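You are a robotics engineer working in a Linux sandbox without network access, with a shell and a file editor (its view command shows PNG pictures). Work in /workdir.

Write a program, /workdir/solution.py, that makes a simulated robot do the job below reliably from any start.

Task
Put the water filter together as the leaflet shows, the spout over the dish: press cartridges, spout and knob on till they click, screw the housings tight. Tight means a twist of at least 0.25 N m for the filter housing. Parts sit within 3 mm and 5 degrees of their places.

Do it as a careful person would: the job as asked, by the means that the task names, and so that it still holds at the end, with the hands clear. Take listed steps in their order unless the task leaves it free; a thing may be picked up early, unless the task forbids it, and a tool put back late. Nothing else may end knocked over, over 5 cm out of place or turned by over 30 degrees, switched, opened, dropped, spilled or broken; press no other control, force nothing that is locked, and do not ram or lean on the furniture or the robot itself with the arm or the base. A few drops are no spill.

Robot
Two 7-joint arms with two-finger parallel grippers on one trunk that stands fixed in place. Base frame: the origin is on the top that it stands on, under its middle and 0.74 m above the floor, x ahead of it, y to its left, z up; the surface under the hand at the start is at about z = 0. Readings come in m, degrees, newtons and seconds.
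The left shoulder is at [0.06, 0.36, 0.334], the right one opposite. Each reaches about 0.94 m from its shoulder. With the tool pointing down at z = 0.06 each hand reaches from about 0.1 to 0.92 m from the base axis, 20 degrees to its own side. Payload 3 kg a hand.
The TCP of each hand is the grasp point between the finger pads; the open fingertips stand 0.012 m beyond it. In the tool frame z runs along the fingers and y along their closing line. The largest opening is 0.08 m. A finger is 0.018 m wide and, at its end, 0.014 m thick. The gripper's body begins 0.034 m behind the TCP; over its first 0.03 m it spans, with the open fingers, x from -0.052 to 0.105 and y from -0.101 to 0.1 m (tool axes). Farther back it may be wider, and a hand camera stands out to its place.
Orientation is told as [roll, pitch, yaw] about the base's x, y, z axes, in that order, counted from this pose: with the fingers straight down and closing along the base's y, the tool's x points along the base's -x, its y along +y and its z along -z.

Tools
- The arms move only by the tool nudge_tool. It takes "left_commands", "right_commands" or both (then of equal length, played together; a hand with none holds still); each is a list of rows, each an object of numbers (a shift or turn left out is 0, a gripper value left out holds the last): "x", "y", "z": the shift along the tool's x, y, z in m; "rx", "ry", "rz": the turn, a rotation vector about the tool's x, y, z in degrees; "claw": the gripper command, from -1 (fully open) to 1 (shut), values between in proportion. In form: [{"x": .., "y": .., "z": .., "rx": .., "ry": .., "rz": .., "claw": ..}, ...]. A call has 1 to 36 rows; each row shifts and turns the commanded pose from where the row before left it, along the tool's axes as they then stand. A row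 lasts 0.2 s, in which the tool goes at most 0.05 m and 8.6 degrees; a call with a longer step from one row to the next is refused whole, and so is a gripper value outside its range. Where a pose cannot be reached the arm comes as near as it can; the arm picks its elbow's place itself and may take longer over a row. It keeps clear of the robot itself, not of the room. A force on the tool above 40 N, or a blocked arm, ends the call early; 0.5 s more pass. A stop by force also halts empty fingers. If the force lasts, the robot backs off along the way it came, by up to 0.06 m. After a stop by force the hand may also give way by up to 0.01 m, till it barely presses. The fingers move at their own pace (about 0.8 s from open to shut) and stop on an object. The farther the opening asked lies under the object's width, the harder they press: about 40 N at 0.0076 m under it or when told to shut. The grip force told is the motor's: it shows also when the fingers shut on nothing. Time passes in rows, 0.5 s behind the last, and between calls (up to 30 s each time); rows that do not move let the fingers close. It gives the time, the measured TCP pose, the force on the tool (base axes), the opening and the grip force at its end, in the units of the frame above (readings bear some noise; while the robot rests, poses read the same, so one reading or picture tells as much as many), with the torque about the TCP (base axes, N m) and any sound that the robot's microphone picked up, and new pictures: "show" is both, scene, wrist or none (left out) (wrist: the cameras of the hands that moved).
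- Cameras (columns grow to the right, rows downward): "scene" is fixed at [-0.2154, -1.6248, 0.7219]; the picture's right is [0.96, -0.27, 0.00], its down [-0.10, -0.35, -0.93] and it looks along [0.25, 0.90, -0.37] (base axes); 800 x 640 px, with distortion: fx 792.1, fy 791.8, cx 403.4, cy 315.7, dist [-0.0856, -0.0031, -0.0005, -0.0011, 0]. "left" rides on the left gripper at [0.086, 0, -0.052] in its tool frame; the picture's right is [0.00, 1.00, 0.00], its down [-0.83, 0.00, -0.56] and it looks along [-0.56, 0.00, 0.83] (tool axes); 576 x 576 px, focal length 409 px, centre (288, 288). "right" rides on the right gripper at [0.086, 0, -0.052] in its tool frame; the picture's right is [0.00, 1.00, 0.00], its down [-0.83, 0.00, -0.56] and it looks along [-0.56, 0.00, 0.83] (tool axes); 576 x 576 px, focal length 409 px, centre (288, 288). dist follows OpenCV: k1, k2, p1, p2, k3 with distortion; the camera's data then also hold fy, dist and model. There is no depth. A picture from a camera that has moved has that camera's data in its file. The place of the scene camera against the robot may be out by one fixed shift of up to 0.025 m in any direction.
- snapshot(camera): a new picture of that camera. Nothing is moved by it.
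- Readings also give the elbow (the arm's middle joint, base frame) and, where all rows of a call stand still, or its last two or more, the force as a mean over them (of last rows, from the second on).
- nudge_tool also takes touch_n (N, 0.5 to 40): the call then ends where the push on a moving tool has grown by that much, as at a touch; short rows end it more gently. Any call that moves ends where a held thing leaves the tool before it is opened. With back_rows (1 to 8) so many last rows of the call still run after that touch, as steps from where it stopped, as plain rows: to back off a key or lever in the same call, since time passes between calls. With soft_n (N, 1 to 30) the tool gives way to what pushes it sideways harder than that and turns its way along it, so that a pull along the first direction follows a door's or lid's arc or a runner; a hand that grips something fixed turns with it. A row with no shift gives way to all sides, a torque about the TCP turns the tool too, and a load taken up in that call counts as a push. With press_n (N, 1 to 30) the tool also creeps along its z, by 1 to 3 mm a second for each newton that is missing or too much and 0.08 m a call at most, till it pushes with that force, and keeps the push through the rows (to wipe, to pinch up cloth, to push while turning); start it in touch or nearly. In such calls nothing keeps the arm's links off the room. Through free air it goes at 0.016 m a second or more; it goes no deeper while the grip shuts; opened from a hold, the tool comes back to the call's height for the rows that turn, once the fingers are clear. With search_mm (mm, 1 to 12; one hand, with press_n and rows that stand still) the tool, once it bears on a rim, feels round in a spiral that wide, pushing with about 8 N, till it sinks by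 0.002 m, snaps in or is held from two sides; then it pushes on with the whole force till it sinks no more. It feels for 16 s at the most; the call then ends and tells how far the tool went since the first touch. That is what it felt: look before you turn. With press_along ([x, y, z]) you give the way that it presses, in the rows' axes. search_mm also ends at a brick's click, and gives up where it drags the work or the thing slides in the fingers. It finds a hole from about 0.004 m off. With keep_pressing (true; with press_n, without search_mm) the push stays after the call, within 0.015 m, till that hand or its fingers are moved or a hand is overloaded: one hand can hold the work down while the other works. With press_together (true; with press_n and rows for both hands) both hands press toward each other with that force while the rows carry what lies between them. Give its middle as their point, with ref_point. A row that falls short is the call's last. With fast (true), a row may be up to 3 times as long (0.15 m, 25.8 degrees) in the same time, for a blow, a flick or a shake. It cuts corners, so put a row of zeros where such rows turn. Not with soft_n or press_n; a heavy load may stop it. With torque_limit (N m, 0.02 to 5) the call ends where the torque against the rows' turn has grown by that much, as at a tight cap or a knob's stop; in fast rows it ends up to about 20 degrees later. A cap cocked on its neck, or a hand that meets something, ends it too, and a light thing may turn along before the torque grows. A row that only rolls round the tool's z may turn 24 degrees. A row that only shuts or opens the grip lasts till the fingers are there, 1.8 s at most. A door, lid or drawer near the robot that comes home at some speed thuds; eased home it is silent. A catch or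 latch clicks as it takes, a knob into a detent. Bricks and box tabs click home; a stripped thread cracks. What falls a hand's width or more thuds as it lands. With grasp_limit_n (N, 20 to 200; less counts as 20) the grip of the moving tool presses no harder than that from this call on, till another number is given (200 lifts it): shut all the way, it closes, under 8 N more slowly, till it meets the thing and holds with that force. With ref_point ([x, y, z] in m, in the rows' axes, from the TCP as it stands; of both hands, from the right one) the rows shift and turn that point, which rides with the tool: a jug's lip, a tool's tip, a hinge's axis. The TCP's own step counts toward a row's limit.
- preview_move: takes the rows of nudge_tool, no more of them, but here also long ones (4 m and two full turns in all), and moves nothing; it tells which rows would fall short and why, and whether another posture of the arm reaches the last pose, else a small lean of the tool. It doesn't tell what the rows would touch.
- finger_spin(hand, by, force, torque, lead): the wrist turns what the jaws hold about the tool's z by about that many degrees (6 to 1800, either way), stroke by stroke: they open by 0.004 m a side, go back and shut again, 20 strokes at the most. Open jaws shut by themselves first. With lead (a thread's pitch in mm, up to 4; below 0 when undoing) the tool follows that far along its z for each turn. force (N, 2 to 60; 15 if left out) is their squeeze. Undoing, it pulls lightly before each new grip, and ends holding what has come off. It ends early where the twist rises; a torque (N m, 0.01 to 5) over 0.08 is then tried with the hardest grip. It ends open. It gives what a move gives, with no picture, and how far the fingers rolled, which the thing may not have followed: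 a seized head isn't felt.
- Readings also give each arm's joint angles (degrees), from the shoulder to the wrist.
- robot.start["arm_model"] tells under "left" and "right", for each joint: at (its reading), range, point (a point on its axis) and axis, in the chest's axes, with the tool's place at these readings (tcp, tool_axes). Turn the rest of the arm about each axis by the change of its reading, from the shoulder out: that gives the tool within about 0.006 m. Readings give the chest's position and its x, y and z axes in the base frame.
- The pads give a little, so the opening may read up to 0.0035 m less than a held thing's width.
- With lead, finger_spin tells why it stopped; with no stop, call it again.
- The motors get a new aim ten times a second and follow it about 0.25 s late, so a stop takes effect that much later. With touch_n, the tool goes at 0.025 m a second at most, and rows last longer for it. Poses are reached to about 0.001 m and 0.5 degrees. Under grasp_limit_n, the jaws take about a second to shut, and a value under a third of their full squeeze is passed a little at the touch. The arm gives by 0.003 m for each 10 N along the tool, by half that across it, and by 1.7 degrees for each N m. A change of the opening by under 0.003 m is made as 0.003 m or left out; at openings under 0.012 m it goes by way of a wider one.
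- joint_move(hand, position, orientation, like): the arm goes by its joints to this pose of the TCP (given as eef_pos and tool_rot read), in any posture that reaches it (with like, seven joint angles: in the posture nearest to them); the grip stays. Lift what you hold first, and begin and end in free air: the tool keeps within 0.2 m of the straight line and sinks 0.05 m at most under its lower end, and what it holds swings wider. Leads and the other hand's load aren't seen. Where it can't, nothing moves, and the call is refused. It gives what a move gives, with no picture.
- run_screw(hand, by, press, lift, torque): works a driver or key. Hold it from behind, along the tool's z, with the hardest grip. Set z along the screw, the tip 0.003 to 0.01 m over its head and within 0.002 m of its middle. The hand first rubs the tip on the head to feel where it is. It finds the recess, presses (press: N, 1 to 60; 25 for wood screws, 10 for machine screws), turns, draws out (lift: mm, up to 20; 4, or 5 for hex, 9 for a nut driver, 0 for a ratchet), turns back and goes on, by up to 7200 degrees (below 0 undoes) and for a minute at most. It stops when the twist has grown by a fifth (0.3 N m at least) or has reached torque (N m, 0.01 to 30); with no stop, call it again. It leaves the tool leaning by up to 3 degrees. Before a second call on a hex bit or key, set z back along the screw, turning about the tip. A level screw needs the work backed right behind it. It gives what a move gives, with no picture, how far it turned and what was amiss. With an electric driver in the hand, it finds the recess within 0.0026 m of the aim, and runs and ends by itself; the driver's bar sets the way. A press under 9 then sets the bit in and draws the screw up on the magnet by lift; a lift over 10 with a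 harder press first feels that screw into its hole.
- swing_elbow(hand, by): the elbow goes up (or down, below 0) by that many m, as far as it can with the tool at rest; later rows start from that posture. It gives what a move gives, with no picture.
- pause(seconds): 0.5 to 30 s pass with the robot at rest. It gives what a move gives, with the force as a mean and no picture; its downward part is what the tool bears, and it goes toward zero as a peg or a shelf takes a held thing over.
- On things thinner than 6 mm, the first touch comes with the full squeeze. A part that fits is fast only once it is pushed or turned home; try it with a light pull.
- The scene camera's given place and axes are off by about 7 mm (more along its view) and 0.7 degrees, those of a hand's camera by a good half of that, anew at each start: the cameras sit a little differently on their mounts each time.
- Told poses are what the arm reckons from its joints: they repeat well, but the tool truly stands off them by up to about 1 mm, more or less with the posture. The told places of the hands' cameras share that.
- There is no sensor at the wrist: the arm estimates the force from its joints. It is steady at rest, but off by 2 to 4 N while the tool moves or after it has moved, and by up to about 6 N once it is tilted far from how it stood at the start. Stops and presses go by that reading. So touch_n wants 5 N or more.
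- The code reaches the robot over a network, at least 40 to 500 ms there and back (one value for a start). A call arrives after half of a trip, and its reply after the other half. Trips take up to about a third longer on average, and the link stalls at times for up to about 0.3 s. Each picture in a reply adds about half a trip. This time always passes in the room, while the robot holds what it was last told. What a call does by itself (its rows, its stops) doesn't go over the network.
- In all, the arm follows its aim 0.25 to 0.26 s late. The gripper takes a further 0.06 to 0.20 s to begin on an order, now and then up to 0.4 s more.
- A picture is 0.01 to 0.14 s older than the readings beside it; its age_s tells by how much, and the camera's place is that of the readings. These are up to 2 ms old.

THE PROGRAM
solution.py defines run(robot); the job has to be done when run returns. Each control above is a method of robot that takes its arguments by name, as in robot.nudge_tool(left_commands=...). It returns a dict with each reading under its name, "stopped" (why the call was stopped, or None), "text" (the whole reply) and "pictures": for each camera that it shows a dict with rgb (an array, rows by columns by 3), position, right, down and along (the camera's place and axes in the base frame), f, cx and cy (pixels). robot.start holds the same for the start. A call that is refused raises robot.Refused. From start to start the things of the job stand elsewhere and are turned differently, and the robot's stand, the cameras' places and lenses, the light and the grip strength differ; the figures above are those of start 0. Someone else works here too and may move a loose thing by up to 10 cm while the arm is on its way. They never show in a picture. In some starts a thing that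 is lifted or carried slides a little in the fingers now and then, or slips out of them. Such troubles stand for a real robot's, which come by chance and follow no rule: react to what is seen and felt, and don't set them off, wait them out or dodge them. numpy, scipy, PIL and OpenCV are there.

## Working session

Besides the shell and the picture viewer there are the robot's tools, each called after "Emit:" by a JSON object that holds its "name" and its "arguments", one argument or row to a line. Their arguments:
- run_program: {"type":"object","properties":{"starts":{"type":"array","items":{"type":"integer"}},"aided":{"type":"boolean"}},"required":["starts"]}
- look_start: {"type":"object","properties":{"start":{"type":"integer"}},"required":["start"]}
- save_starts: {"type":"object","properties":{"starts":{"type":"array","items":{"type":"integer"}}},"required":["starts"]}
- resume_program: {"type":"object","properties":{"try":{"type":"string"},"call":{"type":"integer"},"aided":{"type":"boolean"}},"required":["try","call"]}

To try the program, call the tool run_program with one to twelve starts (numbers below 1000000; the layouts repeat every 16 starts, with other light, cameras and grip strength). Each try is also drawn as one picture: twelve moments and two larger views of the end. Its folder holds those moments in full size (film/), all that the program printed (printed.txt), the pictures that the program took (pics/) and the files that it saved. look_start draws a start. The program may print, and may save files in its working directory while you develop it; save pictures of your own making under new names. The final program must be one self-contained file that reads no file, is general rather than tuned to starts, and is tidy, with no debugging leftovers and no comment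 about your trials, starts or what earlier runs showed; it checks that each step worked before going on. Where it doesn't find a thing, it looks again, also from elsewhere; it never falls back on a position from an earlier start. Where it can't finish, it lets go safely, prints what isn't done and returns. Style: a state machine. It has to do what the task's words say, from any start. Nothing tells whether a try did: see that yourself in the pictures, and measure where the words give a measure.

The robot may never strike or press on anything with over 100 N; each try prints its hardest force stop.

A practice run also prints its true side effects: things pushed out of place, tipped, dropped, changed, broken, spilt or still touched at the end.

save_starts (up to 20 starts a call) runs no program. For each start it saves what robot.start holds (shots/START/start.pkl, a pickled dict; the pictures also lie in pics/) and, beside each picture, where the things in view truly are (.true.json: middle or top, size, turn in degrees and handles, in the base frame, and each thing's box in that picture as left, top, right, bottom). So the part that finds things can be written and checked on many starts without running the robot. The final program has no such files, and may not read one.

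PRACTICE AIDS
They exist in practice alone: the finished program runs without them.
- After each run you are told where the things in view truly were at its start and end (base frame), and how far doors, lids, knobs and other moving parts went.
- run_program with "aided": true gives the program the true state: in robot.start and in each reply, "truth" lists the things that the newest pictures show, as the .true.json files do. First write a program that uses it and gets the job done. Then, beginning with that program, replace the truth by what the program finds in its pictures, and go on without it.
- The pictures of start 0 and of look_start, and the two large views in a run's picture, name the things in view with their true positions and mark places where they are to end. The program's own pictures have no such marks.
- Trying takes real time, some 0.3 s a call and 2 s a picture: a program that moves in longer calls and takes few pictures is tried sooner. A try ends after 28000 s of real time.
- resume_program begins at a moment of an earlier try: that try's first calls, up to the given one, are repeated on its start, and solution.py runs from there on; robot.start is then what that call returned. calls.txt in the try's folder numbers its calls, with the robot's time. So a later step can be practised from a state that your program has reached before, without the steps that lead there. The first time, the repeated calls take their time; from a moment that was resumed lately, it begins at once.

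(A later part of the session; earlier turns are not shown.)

```bash
cd /workdir && cat src/70_job.py
```

```text
# ---------------------------------------------------------------------------
# The job, as a state machine. Each state is a method that returns the next state.
# ---------------------------------------------------------------------------
class State(Enum):
    SURVEY = auto()
    CHOOSE = auto()
    APPROACH = auto()
    GRASP = auto()
    PUSH = auto()
    TAMP = auto()
    CARRY = auto()
    ALIGN = auto()
    SET_DOWN = auto()
    FIT = auto()
    PRESS = auto()
    SCREW = auto()
    RELEASE = auto()
    CHECK = auto()
    REVIEW = auto()
    LOOK_AGAIN = auto()
    RECOVER = auto()
    LEAVE = auto()
    END = auto()


MOST_SETBACKS, MOST_PLANS, MOST_TRIES = 40, 120, 3
TIGHT, LEAST_TURN = 0.5, 720
# Where the left camera stops to see the whole table (x, y, z, heading, lean); the right one mirrors it.
SURVEY_STOPS = ((0.30, 0.62, 0.50, 40, 42), (0.45, 0.36, 0.52, 0, 34), (0.38, 0.22, 0.50, -10, 52),
                (0.27, 0.08, 0.48, -60, 34), (0.42, 0.06, 0.52, -90, 34), (0.38, -0.10, 0.50, -20, 34),
                (0.40, 0.0, 0.50, 40, 34))
# Further stops of a repeated survey, for the far corners of the table.
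CORNER_STOPS = ((0.54, 0.52, 0.50, 90, 34), (0.40, 0.52, 0.48, 10, 8))


def survey_pose(side, x, y, z, heading, lean):
    rotation = turn(2, side * heading) @ turn(1, lean) @ TOOL_DOWN
    return moved(rotation, [x, side * y, z] - origin(rotation @ Camera.MOUNT))


class Job:
    def __init__(self, robot):
        self.robot, self.world = robot, World()
        self.arms = [Arm(robot, hand) for hand in ("left", "right")]
        self.planner = Planner(self.world, self.arms)
        self.plan = self.hold = self.place = self.goal = self.missing = self.last_seen = None
        self.setbacks = self.plans = self.dead_ends = 0
        self.replans = self.failed_tries = 0

    def run(self):
        state = State.SURVEY
        while state is not State.END:
            try:
                state = getattr(self, state.name.lower())()
            except Exception as trouble:
                state = self.setback(trouble, State.END if state is State.LEAVE else State.RECOVER)
            if self.setbacks > MOST_SETBACKS and state is not State.END:
                state = State.LEAVE
        for seat in self.world.open_seats():
            print(f"Not done: a {seat.shape.name} isn't fitted.")

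    def setback(self, trouble, state):
        self.setbacks += 1
        print(f"Setback: {trouble}")
        return state

    # Moving and looking.

    def send_home(self, arm):
        if arm.parked:
            return
        self.arm = arm
        route = self.planner.way_home(arm)
        arm.stuck = True
        if route:
            arm.follow(route)
        else:
            arm.go(in_the_open(arm.pose, LEVELS[-2]))
            arm.hop(arm.easiest(arm.park))
        arm.stuck = False

    def call_on(self, arm):
        """Gives the table to this arm."""
        for other in self.arms:
            if other is not arm:
                self.send_home(other)
        self.arm = arm

    def start_out(self, arm, goal, route, width=None):
        self.call_on(arm)
        self.goal = goal
        if width is not None:
            arm.grip(width)
        arm.follow(route, goal)

    def look_at(self, point, distance, count, leans=(0, 17, 34), arms=None):
        """Pictures of a point from several sides."""
        views = []
        for _ in range(count):
            found = self.planner.viewpoint(arms or self.arms, point, distance, leans, views)
            if found:
                self.start_out(*found)
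                views.append(self.arm.look())
        return views

    def sweep(self, stops, offset):
        """Pictures of the whole table from high above it."""
        views = []
        for arm in self.arms:
            self.call_on(arm)
            self.send_home(arm)
            arm.grip(0.08)
            relief = find_hop(arm, arm.pose, arm.posture, arm.park, arm.park, hand_balls(0.08), self.planner.solids())
            if relief and arm.chain.strain(arm.posture) > 1.0:
                arm.follow(relief)
            for stop in stops:
                arm.travel(line(arm.pose, moved(survey_pose(arm.side, *stop), offset), 0.045), exactly=False)
                views.append(arm.look())
        return views

    def miss(self, part, place):
        """Gives up the part's known pose, to look for it round the place."""
        self.missing, self.last_seen, part.seat = part, place, None
        part.put(None)
        return State.LOOK_AGAIN

    def lose(self, part, trouble):
        return self.setback(f"the {part.shape.name} {trouble}", self.miss(part, part.middle))

    # The states.

    def survey(self):
        """Finds the base, the cameras' errors and all that is loose."""
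        world, first = self.world, self.world.base.pose is None
        if first:
            for arm in self.arms:
                arm.go(raised(arm.pose, arm.park[2, 3]), 0.045)
        stops = SURVEY_STOPS if first else CORNER_STOPS + SURVEY_STOPS
        views = self.sweep(stops, 0.03 * np.array([0, (self.dead_ends + 1) % 3 - 1, 0]))
        if first:
            world.find_base(views)
            if world.base.pose is None:
                return self.dead_end("the base isn't found")
        world.search_anew(views)
        if first:
            world.read_labels(views)
            for arm in self.arms[::-1]:
                views += self.look_at(carry(world.base.pose, np.array([[0, 0.03, DECK]]))[0], 0.22, 3, (0,), [arm])
            world.base.put(calibrate(views, world.base.pose, world.solids(world.base))[0])
            for thing in world.things[1:]:
                if thing.pose is not None:
                    thing.put(world.settle(thing, thing.pose, views)[0])
        return State.CHOOSE

    def dead_end(self, trouble):
        self.dead_ends += 1
        self.planner.failures.clear()
        for part in self.world.parts:
            part.set_aside = min(part.set_aside, 1)
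        return self.setback(trouble, State.SURVEY if self.dead_ends < 4 else State.LEAVE)

    def choose(self):
        world = self.world
        self.plans += 1
        if self.plans > MOST_PLANS:
            return State.LEAVE
        if not world.open_seats():
            return State.REVIEW
        if not world.due():
            return self.dead_end(f"no {world.open_seats()[0].shape.name} is found")
        self.plan = self.planner.next_plan()
        if self.plan:
            return State.TAMP if isinstance(self.plan, Tamp) else State.APPROACH
        if all(arm.parked for arm in self.arms):
            return self.dead_end(f"there is no way to the {world.due()[0].shape.name}")
        for arm in self.arms:
            self.send_home(arm)
        return State.CHOOSE

    def approach(self):
        """Brings the hand over the part and makes sure that it still lies as planned."""
        plan, world = self.plan, self.world
        arm, part = plan.arm, plan.part
        self.start_out(arm, plan.tool, plan.route, plan.opening)
        if isinstance(plan, Transfer) and not arm.in_reach(plan.onward.legs[0]):
            raise Halt("the way on is out of reach")
        view, planned = arm.look(), part.pose
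        pose, support = world.refit(part, planned, [view])
        found_again = part is self.missing and length(part.middle - self.last_seen) < 0.004
        if support < 0.3 and not found_again or self.replans > 3:
            self.replans = 0
            self.planner.note_failure(arm, plan.tool)
            return self.lose(part, "isn't where it was")
        if support >= 0.3:
            part.put(pose)
            world.orient(part, [view])
        self.goal = part.pose @ invert(planned) @ plan.tool
        self.replans += 1
        if differ(self.goal, plan.tool, 0.006 * self.replans, 6 * self.replans):
            return State.CHOOSE
        self.replans = 0
        arm.go(moved(self.goal, APPROACH * UP))
        if arm.feel(self.goal) > 0.003:
            raise Halt("the fingers met something")
        return State.PUSH if isinstance(plan, Push) else State.GRASP

    def grasp(self):
        arm, plan = self.arm, self.plan
        arm.grip(0)
        if not arm.holds(plan.grip.width):
            raise Halt(f"the {plan.part.shape.name} isn't in the fingers")
        self.hold, self.place, self.failed_tries, arm.clicked = plan.grip.tool, plan.part.pose, 0, False
        if plan.part.shape is HOUSING and plan.target.seat and plan.target.seat is self.world.stuck_on(plan.part):
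            self.place = self.world.seat_pose(plan.target.seat)
            return State.SCREW
        arm.go(moved(self.goal, APPROACH * UP), 0.015)
        return State.CARRY

    def push(self):
        arm, plan = self.arm, self.plan
        start, way = origin(arm.pose), unit(plan.offset)
        plan.part.set_aside += 1
        arm.feel(moved(self.goal, plan.offset), force=15)
        place = plan.part.middle + origin(arm.pose) - start
        arm.go(moved(arm.pose, -0.008 * way))
        arm.rise(APPROACH)
        return self.miss(plan.part, place)

    def tamp(self):
        arm, plan = self.plan.arm, self.plan
        self.start_out(arm, plan.tool, plan.route, plan.opening)
        arm.go(plan.tool)
        arm.feel(moved(plan.tool, -0.028 * UP), 0.003, 12)
        arm.go(moved(plan.tool, 0.03 * UP))
        plan.part.seat = plan.seat
        plan.part.put(self.world.seat_pose(plan.seat))
        return State.CHECK

    def carry(self):
        """Brings the part over its target; where that keeps going wrong, over the table, to be taken anew."""
        arm, plan, planner = self.arm, self.plan, self.planner
        solids = planner.solids(plan.part)
        wanted = [plan.target] if self.failed_tries < MOST_TRIES * (1 if plan.target.seat else 2) else []
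        fallbacks = planner.fallbacks(plan.part, solids) if self.failed_tries < 2 * MOST_TRIES else []
        for target in itertools.chain(wanted, fallbacks):
            costs = planner.placings(arm, plan.part, self.hold, plan.grip, target, solids)
            found = planner.carry_route(arm, plan.part, self.hold, plan.grip, target, costs, solids)
            if found:
                plan.target, (self.place, route) = target, found
                self.goal = self.place @ self.hold
                arm.follow(route, self.goal, step=GENTLE)
                return State.ALIGN
        planner.note_failure(arm, plan.tool)
        self.put_down_here()
        return self.lose(plan.part, "can't be carried on")

    def align(self):
        """Sees how the part sits in the fingers, and where its seat is in the same picture."""
        arm, part, seat, world = self.arm, self.plan.part, self.plan.target.seat, self.world
        if not arm.holds(self.plan.grip.width):
            raise Halt(f"the {part.shape.name} has left the fingers")
        view, planned = arm.look(), self.goal
        pose, support = locate(part.shape, arm.pose @ invert(self.hold), [view], [], IN_HAND, arm.pose)
        if support > 0.3:
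            self.hold = invert(pose) @ arm.pose
        elif seat and part.set_aside < 2:
            self.failed_tries = MOST_TRIES
            return self.setback(f"the {part.shape.name} isn't held as planned", State.CARRY)
        self.goal = self.place @ self.hold
        if differ(self.goal, planned, 0.012, 8):
            return self.setback(f"the {part.shape.name} has slid in the fingers", State.CARRY)
        if seat is None:
            return State.SET_DOWN
        blockers = world.solids(part) + [solid.placed(pose) for solid in part.shape.solids]
        base, support = fit(BASE, world.base.pose, [view], blockers, NEARLY_FIXED, search=0.003)
        if support > 0.4:
            self.goal = moved(self.goal, origin(base @ shift(*seat.place)) - origin(world.seat_pose(seat)))
        return State.FIT

    def set_down(self):
        """An early touch is tried again elsewhere; if it comes there too, the part hangs lower than it seems."""
        arm, part = self.arm, self.plan.part
        arm.go(moved(self.goal, self.plan.target.hover * UP))
        if self.lower(0.02, -0.006) > 0.008 and not self.failed_tries:
            raise Halt("the place isn't free")
        part.set_aside += upright(part.pose) == upright(self.place)
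        part.put(self.place)
        arm.grip(max(self.plan.grip.width + 0.004, 0.012), 1.6)  # The part stops rocking between the fingers.
        self.let_go()
        return State.CHECK

    def lower(self, near, last):
        """Lowers the held part till it touches or is so far above its goal, slowly once near. Returns its height."""
        if self.arm.feel(moved(self.goal, near * UP), 0.004, 6) < 0.002:
            self.arm.feel(moved(self.goal, last * UP), 0.0015, 6)
        return self.height()

    def height(self):
        """How far the held part still is above its goal."""
        return self.arm.pose[2, 3] - self.goal[2, 3]

    def put_down_here(self):
        self.arm.feel(moved(self.arm.pose, -self.arm.pose[2, 3] * UP))
        self.plan.part.put(self.arm.pose @ invert(self.hold))
        self.let_go()

    def let_go(self):
        self.hold = None
        self.arm.grip(release_width(self.plan.grip))
        self.arm.go(backed(self.arm.pose, RETREAT), 0.015)

    def fit(self):
        """Lowers the part onto its seat, feeling for the way in where it stays on a rim."""
        arm, shape, seat = self.arm, self.plan.part.shape, self.plan.target.seat
        arm.go(moved(self.goal, seat.hover * UP))
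        if self.lower(0.025, 0 if shape is RING else -0.002) > seat.entered and shape is not RING:
            arm.press(10, search_mm=4)
        if shape not in (RING, HOUSING, DISH):
            return State.PRESS
        if self.height() > seat.entered:
            raise Halt(f"the {shape.name} doesn't go onto its seat")
        return State.SCREW if shape is HOUSING else State.RELEASE

    def press(self):
        """Presses harder and harder till the part clicks; with more than a steady push only past the rims.

        A cartridge that stays high a second time is taken to be past them, hanging lower than it seems.
        """
        arm, seat = self.arm, self.plan.target.seat
        for force in (15, 22, 30, 30):
            if not arm.clicked:
                arm.press(force)
        entered = self.height() < seat.entered or seat.shape in CARTRIDGES and self.failed_tries > 0
        for step in (0.0008, 0.0016, 0.003):
            if entered and not arm.clicked:
                arm.feel(moved(arm.pose, -0.024 * UP), step, 40)
        if not arm.clicked:
            raise Halt(f"the {seat.shape.name} doesn't click")
        return State.RELEASE

    def screw(self):
        """Screws the housing down tight. One that gets tight too soon, or not at all, is taken off again."""
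        arm, start, turned, tight = self.arm, self.height(), 0, False
        for _ in range(3):
            if not tight:
                more, tight = arm.twist(1100, TIGHT)
                turned += more
        if tight and turned > LEAST_TURN and start - self.height() > 0.003:
            return State.RELEASE
        arm.twist(-1400, 2 * TIGHT)
        raise Halt("the housing doesn't screw down")

    def release(self):
        part, seat = self.plan.part, self.plan.target.seat
        part.seat = seat
        part.put(moved(self.place, -seat.let_go * UP))
        self.let_go()
        return State.CHECK

    def check(self):
        """Looks whether the part stays where it was let go."""
        part, world = self.plan.part, self.world
        if part.seat and part.shape not in (RING, DISH):
            if world.sits(part, [self.arm.look()]) or world.sits(part, self.look_at(part.middle, 0.25, 2)):
                return State.CHOOSE
            return self.lose(part, "doesn't stay on its seat")
        pose, support = world.settle(part, part.pose, [self.arm.look()])
        if support < 0.3:
            return self.lose(part, "isn't where it was put")
        if part.seat and length(origin(pose) - origin(part.pose)) < 0.003 and pose[2, 2] > 0.996:
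            return State.CHOOSE
        part.put(pose)
        if part.seat:
            part.seat = None
            return self.setback(f"the {part.shape.name} isn't on its seat", State.CHOOSE)
        return State.CHOOSE

    def review(self):
        """Looks whether the parts that a hand could have knocked off are still in their places."""
        world = self.world
        views = self.look_at(carry(world.base.pose, np.array([[*RECESS, 0.06]]))[0], 0.3, 3, (0, 17))
        for part in world.parts:
            if views and part.shape in (DISH, SPOUT, KNOB) and not world.sits(part, views):
                return self.lose(part, "has left its seat")
        return State.LEAVE

    def look_again(self):
        """Looks for what is missing where it was last seen; if it seems to be well off from there, once more there."""
        part, place, world = self.missing, self.last_seen, self.world
        wanted = [part] + world.loose()
        for _ in range(2):
            part.put(None)
            views = self.look_at(place, 0.34, 4)
            if views:
                world.update(views)
                world.search(views)
            if any(other.pose is None for other in wanted):
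                return State.SURVEY
            if part.seat or length((part.middle - place)[:2]) < 0.1:
                break
            place = part.middle
        return State.CHOOSE

    def recover(self):
        """Draws the hand back after a move that went wrong."""
        arm = self.arm
        if self.goal is not None:
            self.planner.note_failure(arm, self.goal)
        self.goal = None
        if self.hold is not None and arm.holds(self.plan.grip.width):
            if arm.clicked and self.plan.target.seat:
                return State.RELEASE
            self.failed_tries += 1
            arm.feel(raised(arm.pose, (self.place @ self.hold)[2, 3] + self.plan.target.hover), force=30)
            return State.CARRY
        dropped, self.hold = self.hold, None
        if self.plan and arm is self.plan.arm:
            arm.grip(self.plan.opening)
        arm.feel(raised(arm.pose, min(arm.pose[2, 3] + APPROACH, 0.25)), force=30)
        if self.plan is None or self.plan.part.pose is None:
            return State.SURVEY
        if dropped is not None:
            self.plan.part.put(arm.pose @ invert(dropped))
        if self.plan.part.seat or length(origin(arm.pose) - self.plan.part.middle) > 0.15:
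            return State.CHOOSE
        return self.miss(self.plan.part, self.plan.part.middle * [1, 1, 0])

    def leave(self):
        """Puts down what is still held and takes both hands away."""
        if self.hold is not None:
            self.put_down_here()
        for arm in self.arms:
            self.send_home(arm)
        return State.END


def run(robot):
    Job(robot).run()
```

```bash
cd /workdir && python3 dev/rv.py 051_start228 45 46 83 84 85 86 133 331 333
```

```text
(no output)
```

View /workdir/v/a.png

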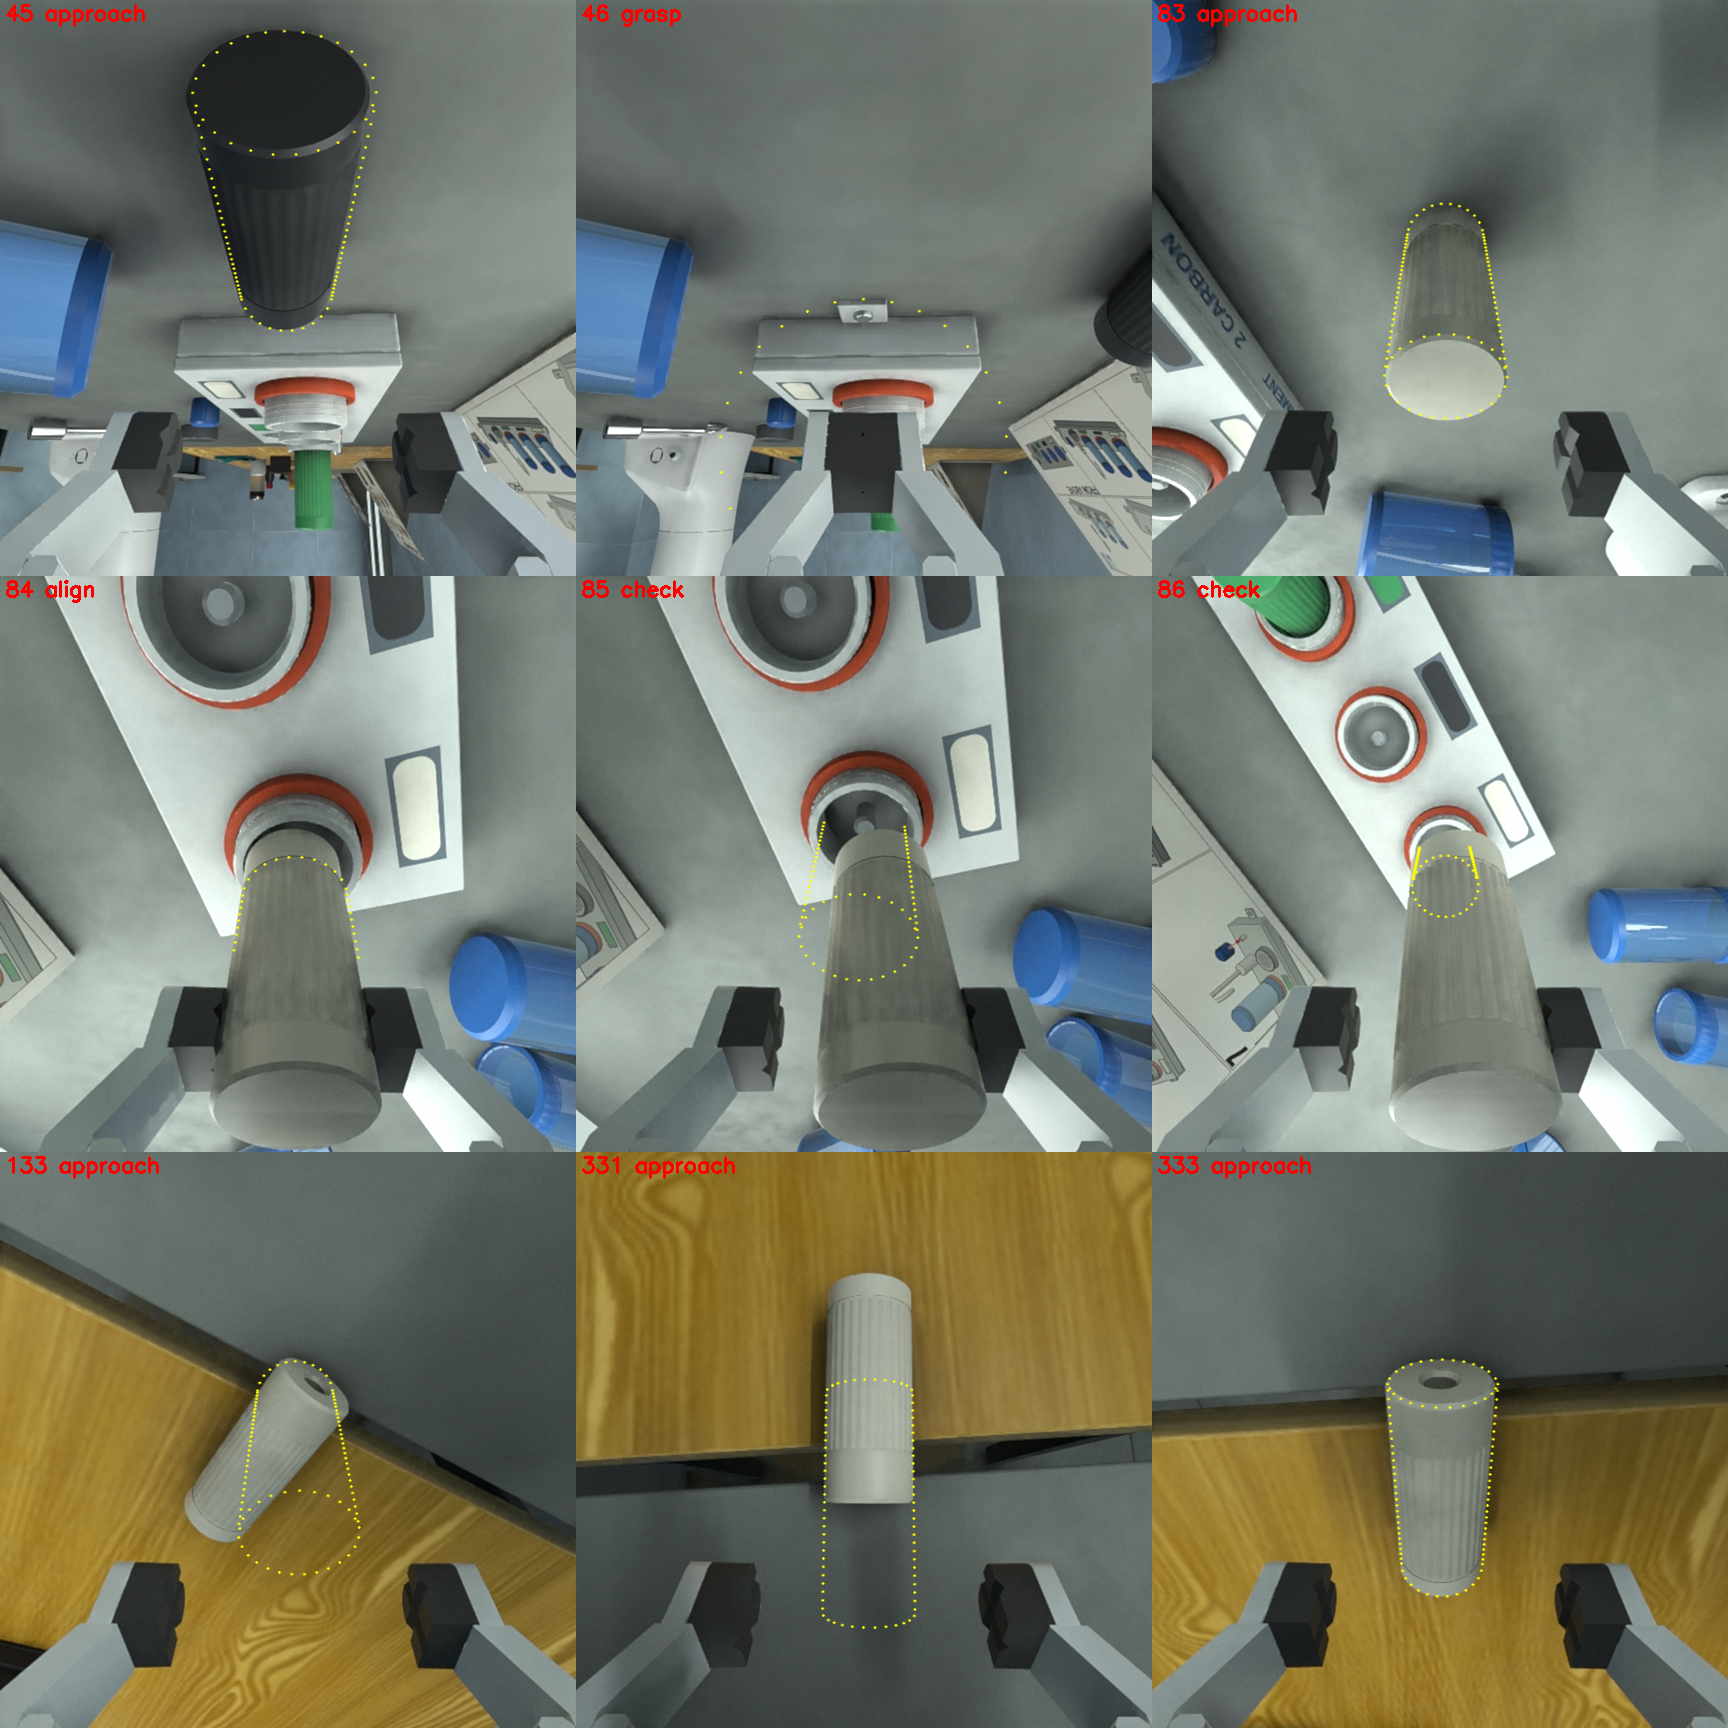

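View /workdir/runs/051_start228/film.png

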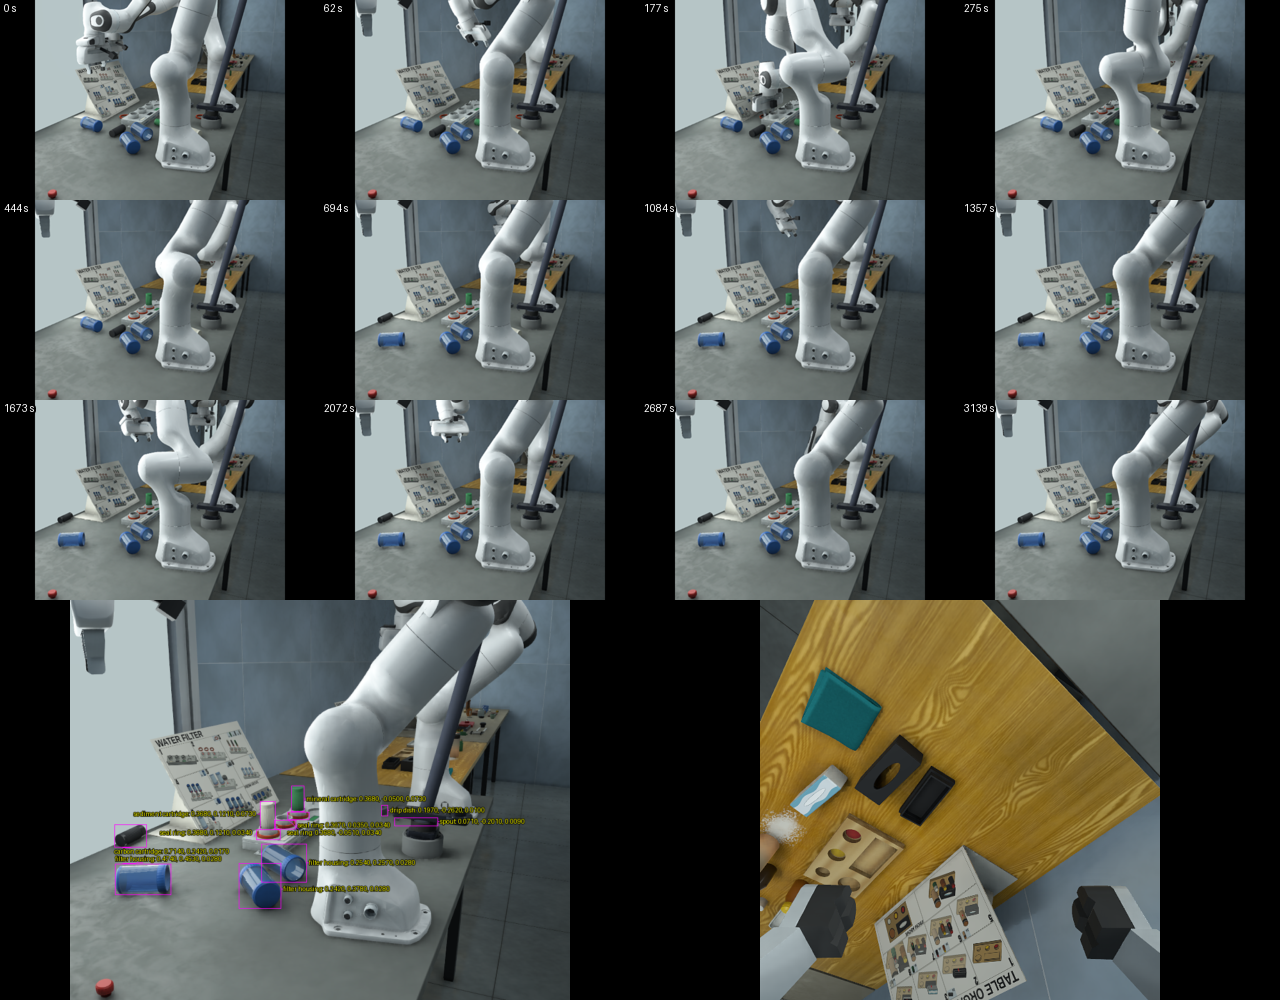

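```bash
cd /workdir && cat dev/rolls.py; grep -n "pop" runs/*/log.txt | cut -c1-120 | tail -20; grep -n "" runs/051_start228/calls.txt | sed -n 1,3p | cut -c1-300
```

```text
import sys,re; sys.path.insert(0,'/workdir/dev')
from rv import *
NAME={'housing':'filter housing','white cartridge':'sediment cartridge','black cartridge':'carbon cartridge','green cartridge':'mineral cartridge','dish':'drip dish','knob':'tap knob'}
shapes=[t.shape for t in World().things]; rows=[]
for f in sorted(glob.glob('/workdir/runs/0[3-9]*/log.txt')):
    d=os.path.dirname(f)
    if d.split('/')[-1][:3] in('036','037','046','047'): continue
    t=open(f).read()
    for m in re.finditer(r'Setback: stopped in row (\d+) \((\w+) hand\): the held thing left.*\n\s+\(v(\d+) in (\w+)\)',t):
        n=int(m[3])
        try:
            a=pickle.load(open(d+'/view%03d.pkl'%n,'rb'))
        except Exception: continue
        if a['hold'] is None: continue
        sh=shapes[a['part']]; P=a['tool']@invert(a['hold']); mid=carry(P,sh.middle[None])[0]
        end=None
        for k in range(n+1,n+30):
            if not os.path.exists(d+'/view%03d.pkl'%k): break
            b=pickle.load(open(d+'/view%03d.pkl'%k,'rb'))
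            if b['state']=='approach' or k==n+29:
                Q=b['things'][a['part']]; end=None if Q is None else carry(Q,sh.middle[None])[0]; break
        if end is not None: rows.append((sh.name[-9:],int(m[1]),mid[2],abs(P[2,2]),length((end-mid)[:2]),d.split('/')[-1],end))
pickle.dump(rows,open('/tmp/rolls.pkl','wb'))
for nm in sorted({r[0] for r in rows}):
    R=[r for r in rows if r[0]==nm]
    for lo,hi in((0,0.1),(0.1,0.17),(0.17,0.25),(0.25,1)):
        D=np.array([r[4] for r in R if lo<=r[2]<hi])
        if len(D): print(nm,lo,hi,len(D),np.sort((D*100).round().astype(int))[::-1][:14])
runs/025_start0/log.txt:222:   heard: pop
runs/045_start157/log.txt:100:   heard: pop
runs/051_start228/log.txt:125:   heard: pop
runs/051_start229/log.txt:212:   heard: pop
1:1 1.9 s nudge_tool
2:2 4.0 s nudge_tool
3:3 4.3 s preview_move
```

```bash
cd /workdir && cat src/60_arm.py
```

```text
# ---------------------------------------------------------------------------
# One arm: its body, its readings and its moves.
# ---------------------------------------------------------------------------
class Halt(Exception):
    """A move didn't go as planned; the text tells how."""


# The longest step of a row, with an empty hand and with a part in it.
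BRISK, GENTLE = 0.048, 0.024
PALM = np.vstack([
    balls_at((-0.012, 0.012), np.linspace(-0.095, 0.095, 11), -0.042, 0.011),
    balls_at(0, np.linspace(-0.08, 0.08, 5), -0.075, 0.031), balls_at(0, (-0.065, 0.065), -0.128, 0.034),
    [(-0.04, 0, -0.064, 0.022), (0.094, 0, -0.064, 0.026), (0.06, 0, -0.08, 0.015)],
    balls_at(0, 0, (-0.13, -0.17, -0.21, -0.25), 0.05)])
FINGER_BALLS = np.vstack([
    balls_at((-0.008, 0.008), (0.001, 0.013), 0.011, 0.001), balls_at((-0.004, 0.004), (0.005, 0.009), 0.006, 0.005),
    [(0, 0.007, -0.003, 0.009), (0, 0.01, -0.014, 0.01), (0, 0.014, -0.026, 0.013)]])
# The right arm's links; the left arm is its mirror image.
LINK_BALLS = {
    2: np.array([(0, 0, -0.1, 0.065), (0.0825, 0.055, 0, 0.065), (0.0825, -0.055, 0, 0.065)]),
    3: np.array([(-0.0825, 0.09, 0, 0.065)]),
    4: np.array([(0, 0, -0.23, 0.065), (0, 0.05, -0.16, 0.05), (0, 0.08, -0.08, 0.04), (0, 0.07, 0, 0.055)]),
    5: np.array([(0, 0, 0, 0.058), (0.05, 0.01, 0, 0.055)])}
# How far these points of the hand stay from the middle of an arm's column.
BODY_GUARD = np.vstack([balls_at(0, (-0.055, 0, 0.055), -0.055, 0.157), balls_at(0, 0, (-0.14, -0.2), 0.16),
                        balls_at(0.086, 0, -0.052, 0.118)])


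def near_body(tools):
    """Whether the hand is nearer to an arm's column than the robot allows."""
    points = carry(tools, BODY_GUARD[:, :3])
    return ((length(from_column(points)) < BODY_GUARD[:, 3]) & (points[..., 2] < 0.45)).any(-1)


def hand_balls(width):
    finger = FINGER_BALLS + [0, width / 2, 0, 0]
    return np.vstack([finger, finger * [1, -1, 1, 1], PALM])


def tips_height(tools, width):
    balls = carry_balls(tools, hand_balls(width)[:-len(PALM)])
    return (balls[..., 2] - balls[..., 3]).min(-1)


class Arm:
    def __init__(self, robot, hand):
        self.robot, self.hand, self.side = robot, hand, 1 if hand == "left" else -1
        self.chain = Chain(robot.start["arm_model"][hand], np.array(robot.start["chest position"]))
        self.camera, self.clicked, self.stuck = Camera(), False, False
        self.park = shift(0.25, 0.72 * self.side, 0.46) @ turn(2, 50 * self.side) @ TOOL_DOWN
        self.read(robot.start)

    def read(self, reply):
        rotation = Rotation.from_euler("xyz", reply[f"{self.hand}_tool_rot"], degrees=True).as_matrix()
        self.pose = make_pose(reply[f"{self.hand}_eef_pos"], rotation) @ TOOL_DOWN
        self.posture = self.chain.posture(np.array(reply[f"{self.hand}_joint angles"]))
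        self.width = reply[f"{self.hand}_width"]
        heard = reply.get("text", "").partition("heard:")[2].partition("\n")[0]
        if "snap" in heard or "pop" in heard:
            self.clicked = heard.rfind("snap") > heard.rfind("pop")
        return reply

    @property
    def parked(self):
        return length(origin(self.pose) - origin(self.park)) < 0.05

    def easiest(self, pose):
        postures = self.chain.solve(pose)
        return postures[self.chain.strain(postures).argmin()]

    def link_balls(self, postures):
        frames = self.chain.frames(postures)
        return np.concatenate([carry_balls(frames[..., i, :, :], balls * [1, 1 if i % 2 else -self.side, 1, 1])
                               for i, balls in LINK_BALLS.items()], -2)

    def rows(self, poses):
        steps = invert(np.concatenate([self.pose[None], poses[:-1]])) @ poses
        numbers = np.hstack([origin(steps), np.degrees(turn_between(np.eye(4), steps))])
        return [dict(zip(("x", "y", "z", "rx", "ry", "rz"), row)) for row in numbers.tolist()]

    def nudge(self, rows, **options):
        return self.read(self.robot.nudge_tool(**{f"{self.hand}_commands": rows}, **options))

    def in_reach(self, poses, *onward):
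        """Asks the robot whether the arm can follow the poses without meeting its own body."""
        marks = np.unique(np.linspace(0, len(poses) - 1, 24).round().astype(int))
        reply = self.robot.preview_move(**{f"{self.hand}_commands": self.rows(np.array([*poses[marks], *onward]))})
        return "every row is in reach" in reply["text"]

    def travel(self, poses, step=BRISK, exactly=True):
        rows = self.rows(polyline([self.pose, *poses], step, 8.4)) + [{}, {}]
        for first in range(0, len(rows), 36):
            reply = self.nudge(rows[first:first + 36])
            if reply["stopped"]:
                raise Halt(reply["stopped"])
        if exactly and differ(self.pose, poses[-1], 0.012, 3.5):
            raise Halt("the arm fell short")

    def go(self, pose, step=0.03):
        self.travel(line(self.pose, pose, step))

    def rise(self, height):
        self.go(moved(self.pose, height * UP))

    def follow(self, route, *onward, step=BRISK):
        """Takes the route, after making sure that the arm can go on to the poses behind it."""
        for leg in route.legs:
            last = leg is route.legs[-1]
            if last and route.hop is not None:
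                stages = math.ceil(np.abs(route.hop - self.posture).max())
                for posture in np.linspace(self.posture, route.hop, stages + 1)[1:]:
                    self.hop(posture)
            if not self.in_reach(leg, *onward * last):
                raise Halt("the way is out of reach")
            self.travel(leg, step)

    def hop(self, posture):
        """Changes to another posture, high above the table."""
        pose = self.chain.tool(posture)
        angles = Rotation.from_matrix((pose @ TOOL_DOWN)[:3, :3]).as_euler("xyz", degrees=True)
        reply = self.robot.joint_move(hand=self.hand, position=origin(pose).tolist(), orientation=angles.tolist(),
                                      like=self.chain.readings(posture).tolist())
        if self.read(reply)["stopped"]:
            raise Halt(reply["stopped"])

    def feel(self, pose, step=0.01, force=7):
        """Moves to the pose or until the hand meets something. Returns how far it fell short."""
        step = max(step, length(origin(pose) - origin(self.pose)) / 30)
        self.nudge(self.rows(line(self.pose, pose, step)), touch_n=force)
        return float(length(origin(pose) - origin(self.pose)))

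    def press(self, force, **options):
        """Presses straight down, then takes most of the strain off the arm again."""
        self.nudge([{}] * 8, press_n=force, press_along=(-UP @ self.pose[:3, :3]).tolist(), **options)
        if not options:
            self.nudge(self.rows(moved(self.pose, 0.0002 * force * UP)[None]))

    def twist(self, degrees, torque):
        """Turns a housing along its thread. Returns how far, and whether it stopped at that torque."""
        lead = math.copysign(3, degrees)
        text = self.read(self.robot.finger_spin(hand=self.hand, by=degrees, force=15, torque=torque, lead=lead))["text"]
        return float(text.partition("fingers rolled:")[2].split()[0]), "rose to the torque" in text

    def grip(self, width, seconds=0.2):
        """Opens or shuts the fingers, and waits so long."""
        self.nudge([{"claw": float(np.clip(1 - width / 0.04, -1, 1))}] + [{}] * round(seconds / 0.2))

    def holds(self, width):
        return self.width > 0.002 and abs(self.width - width) < 0.0045

    def look(self):
        picture = self.robot.snapshot(camera=self.hand)["pictures"][self.hand]
        return View(picture, self.camera, self.pose, self.width)
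```

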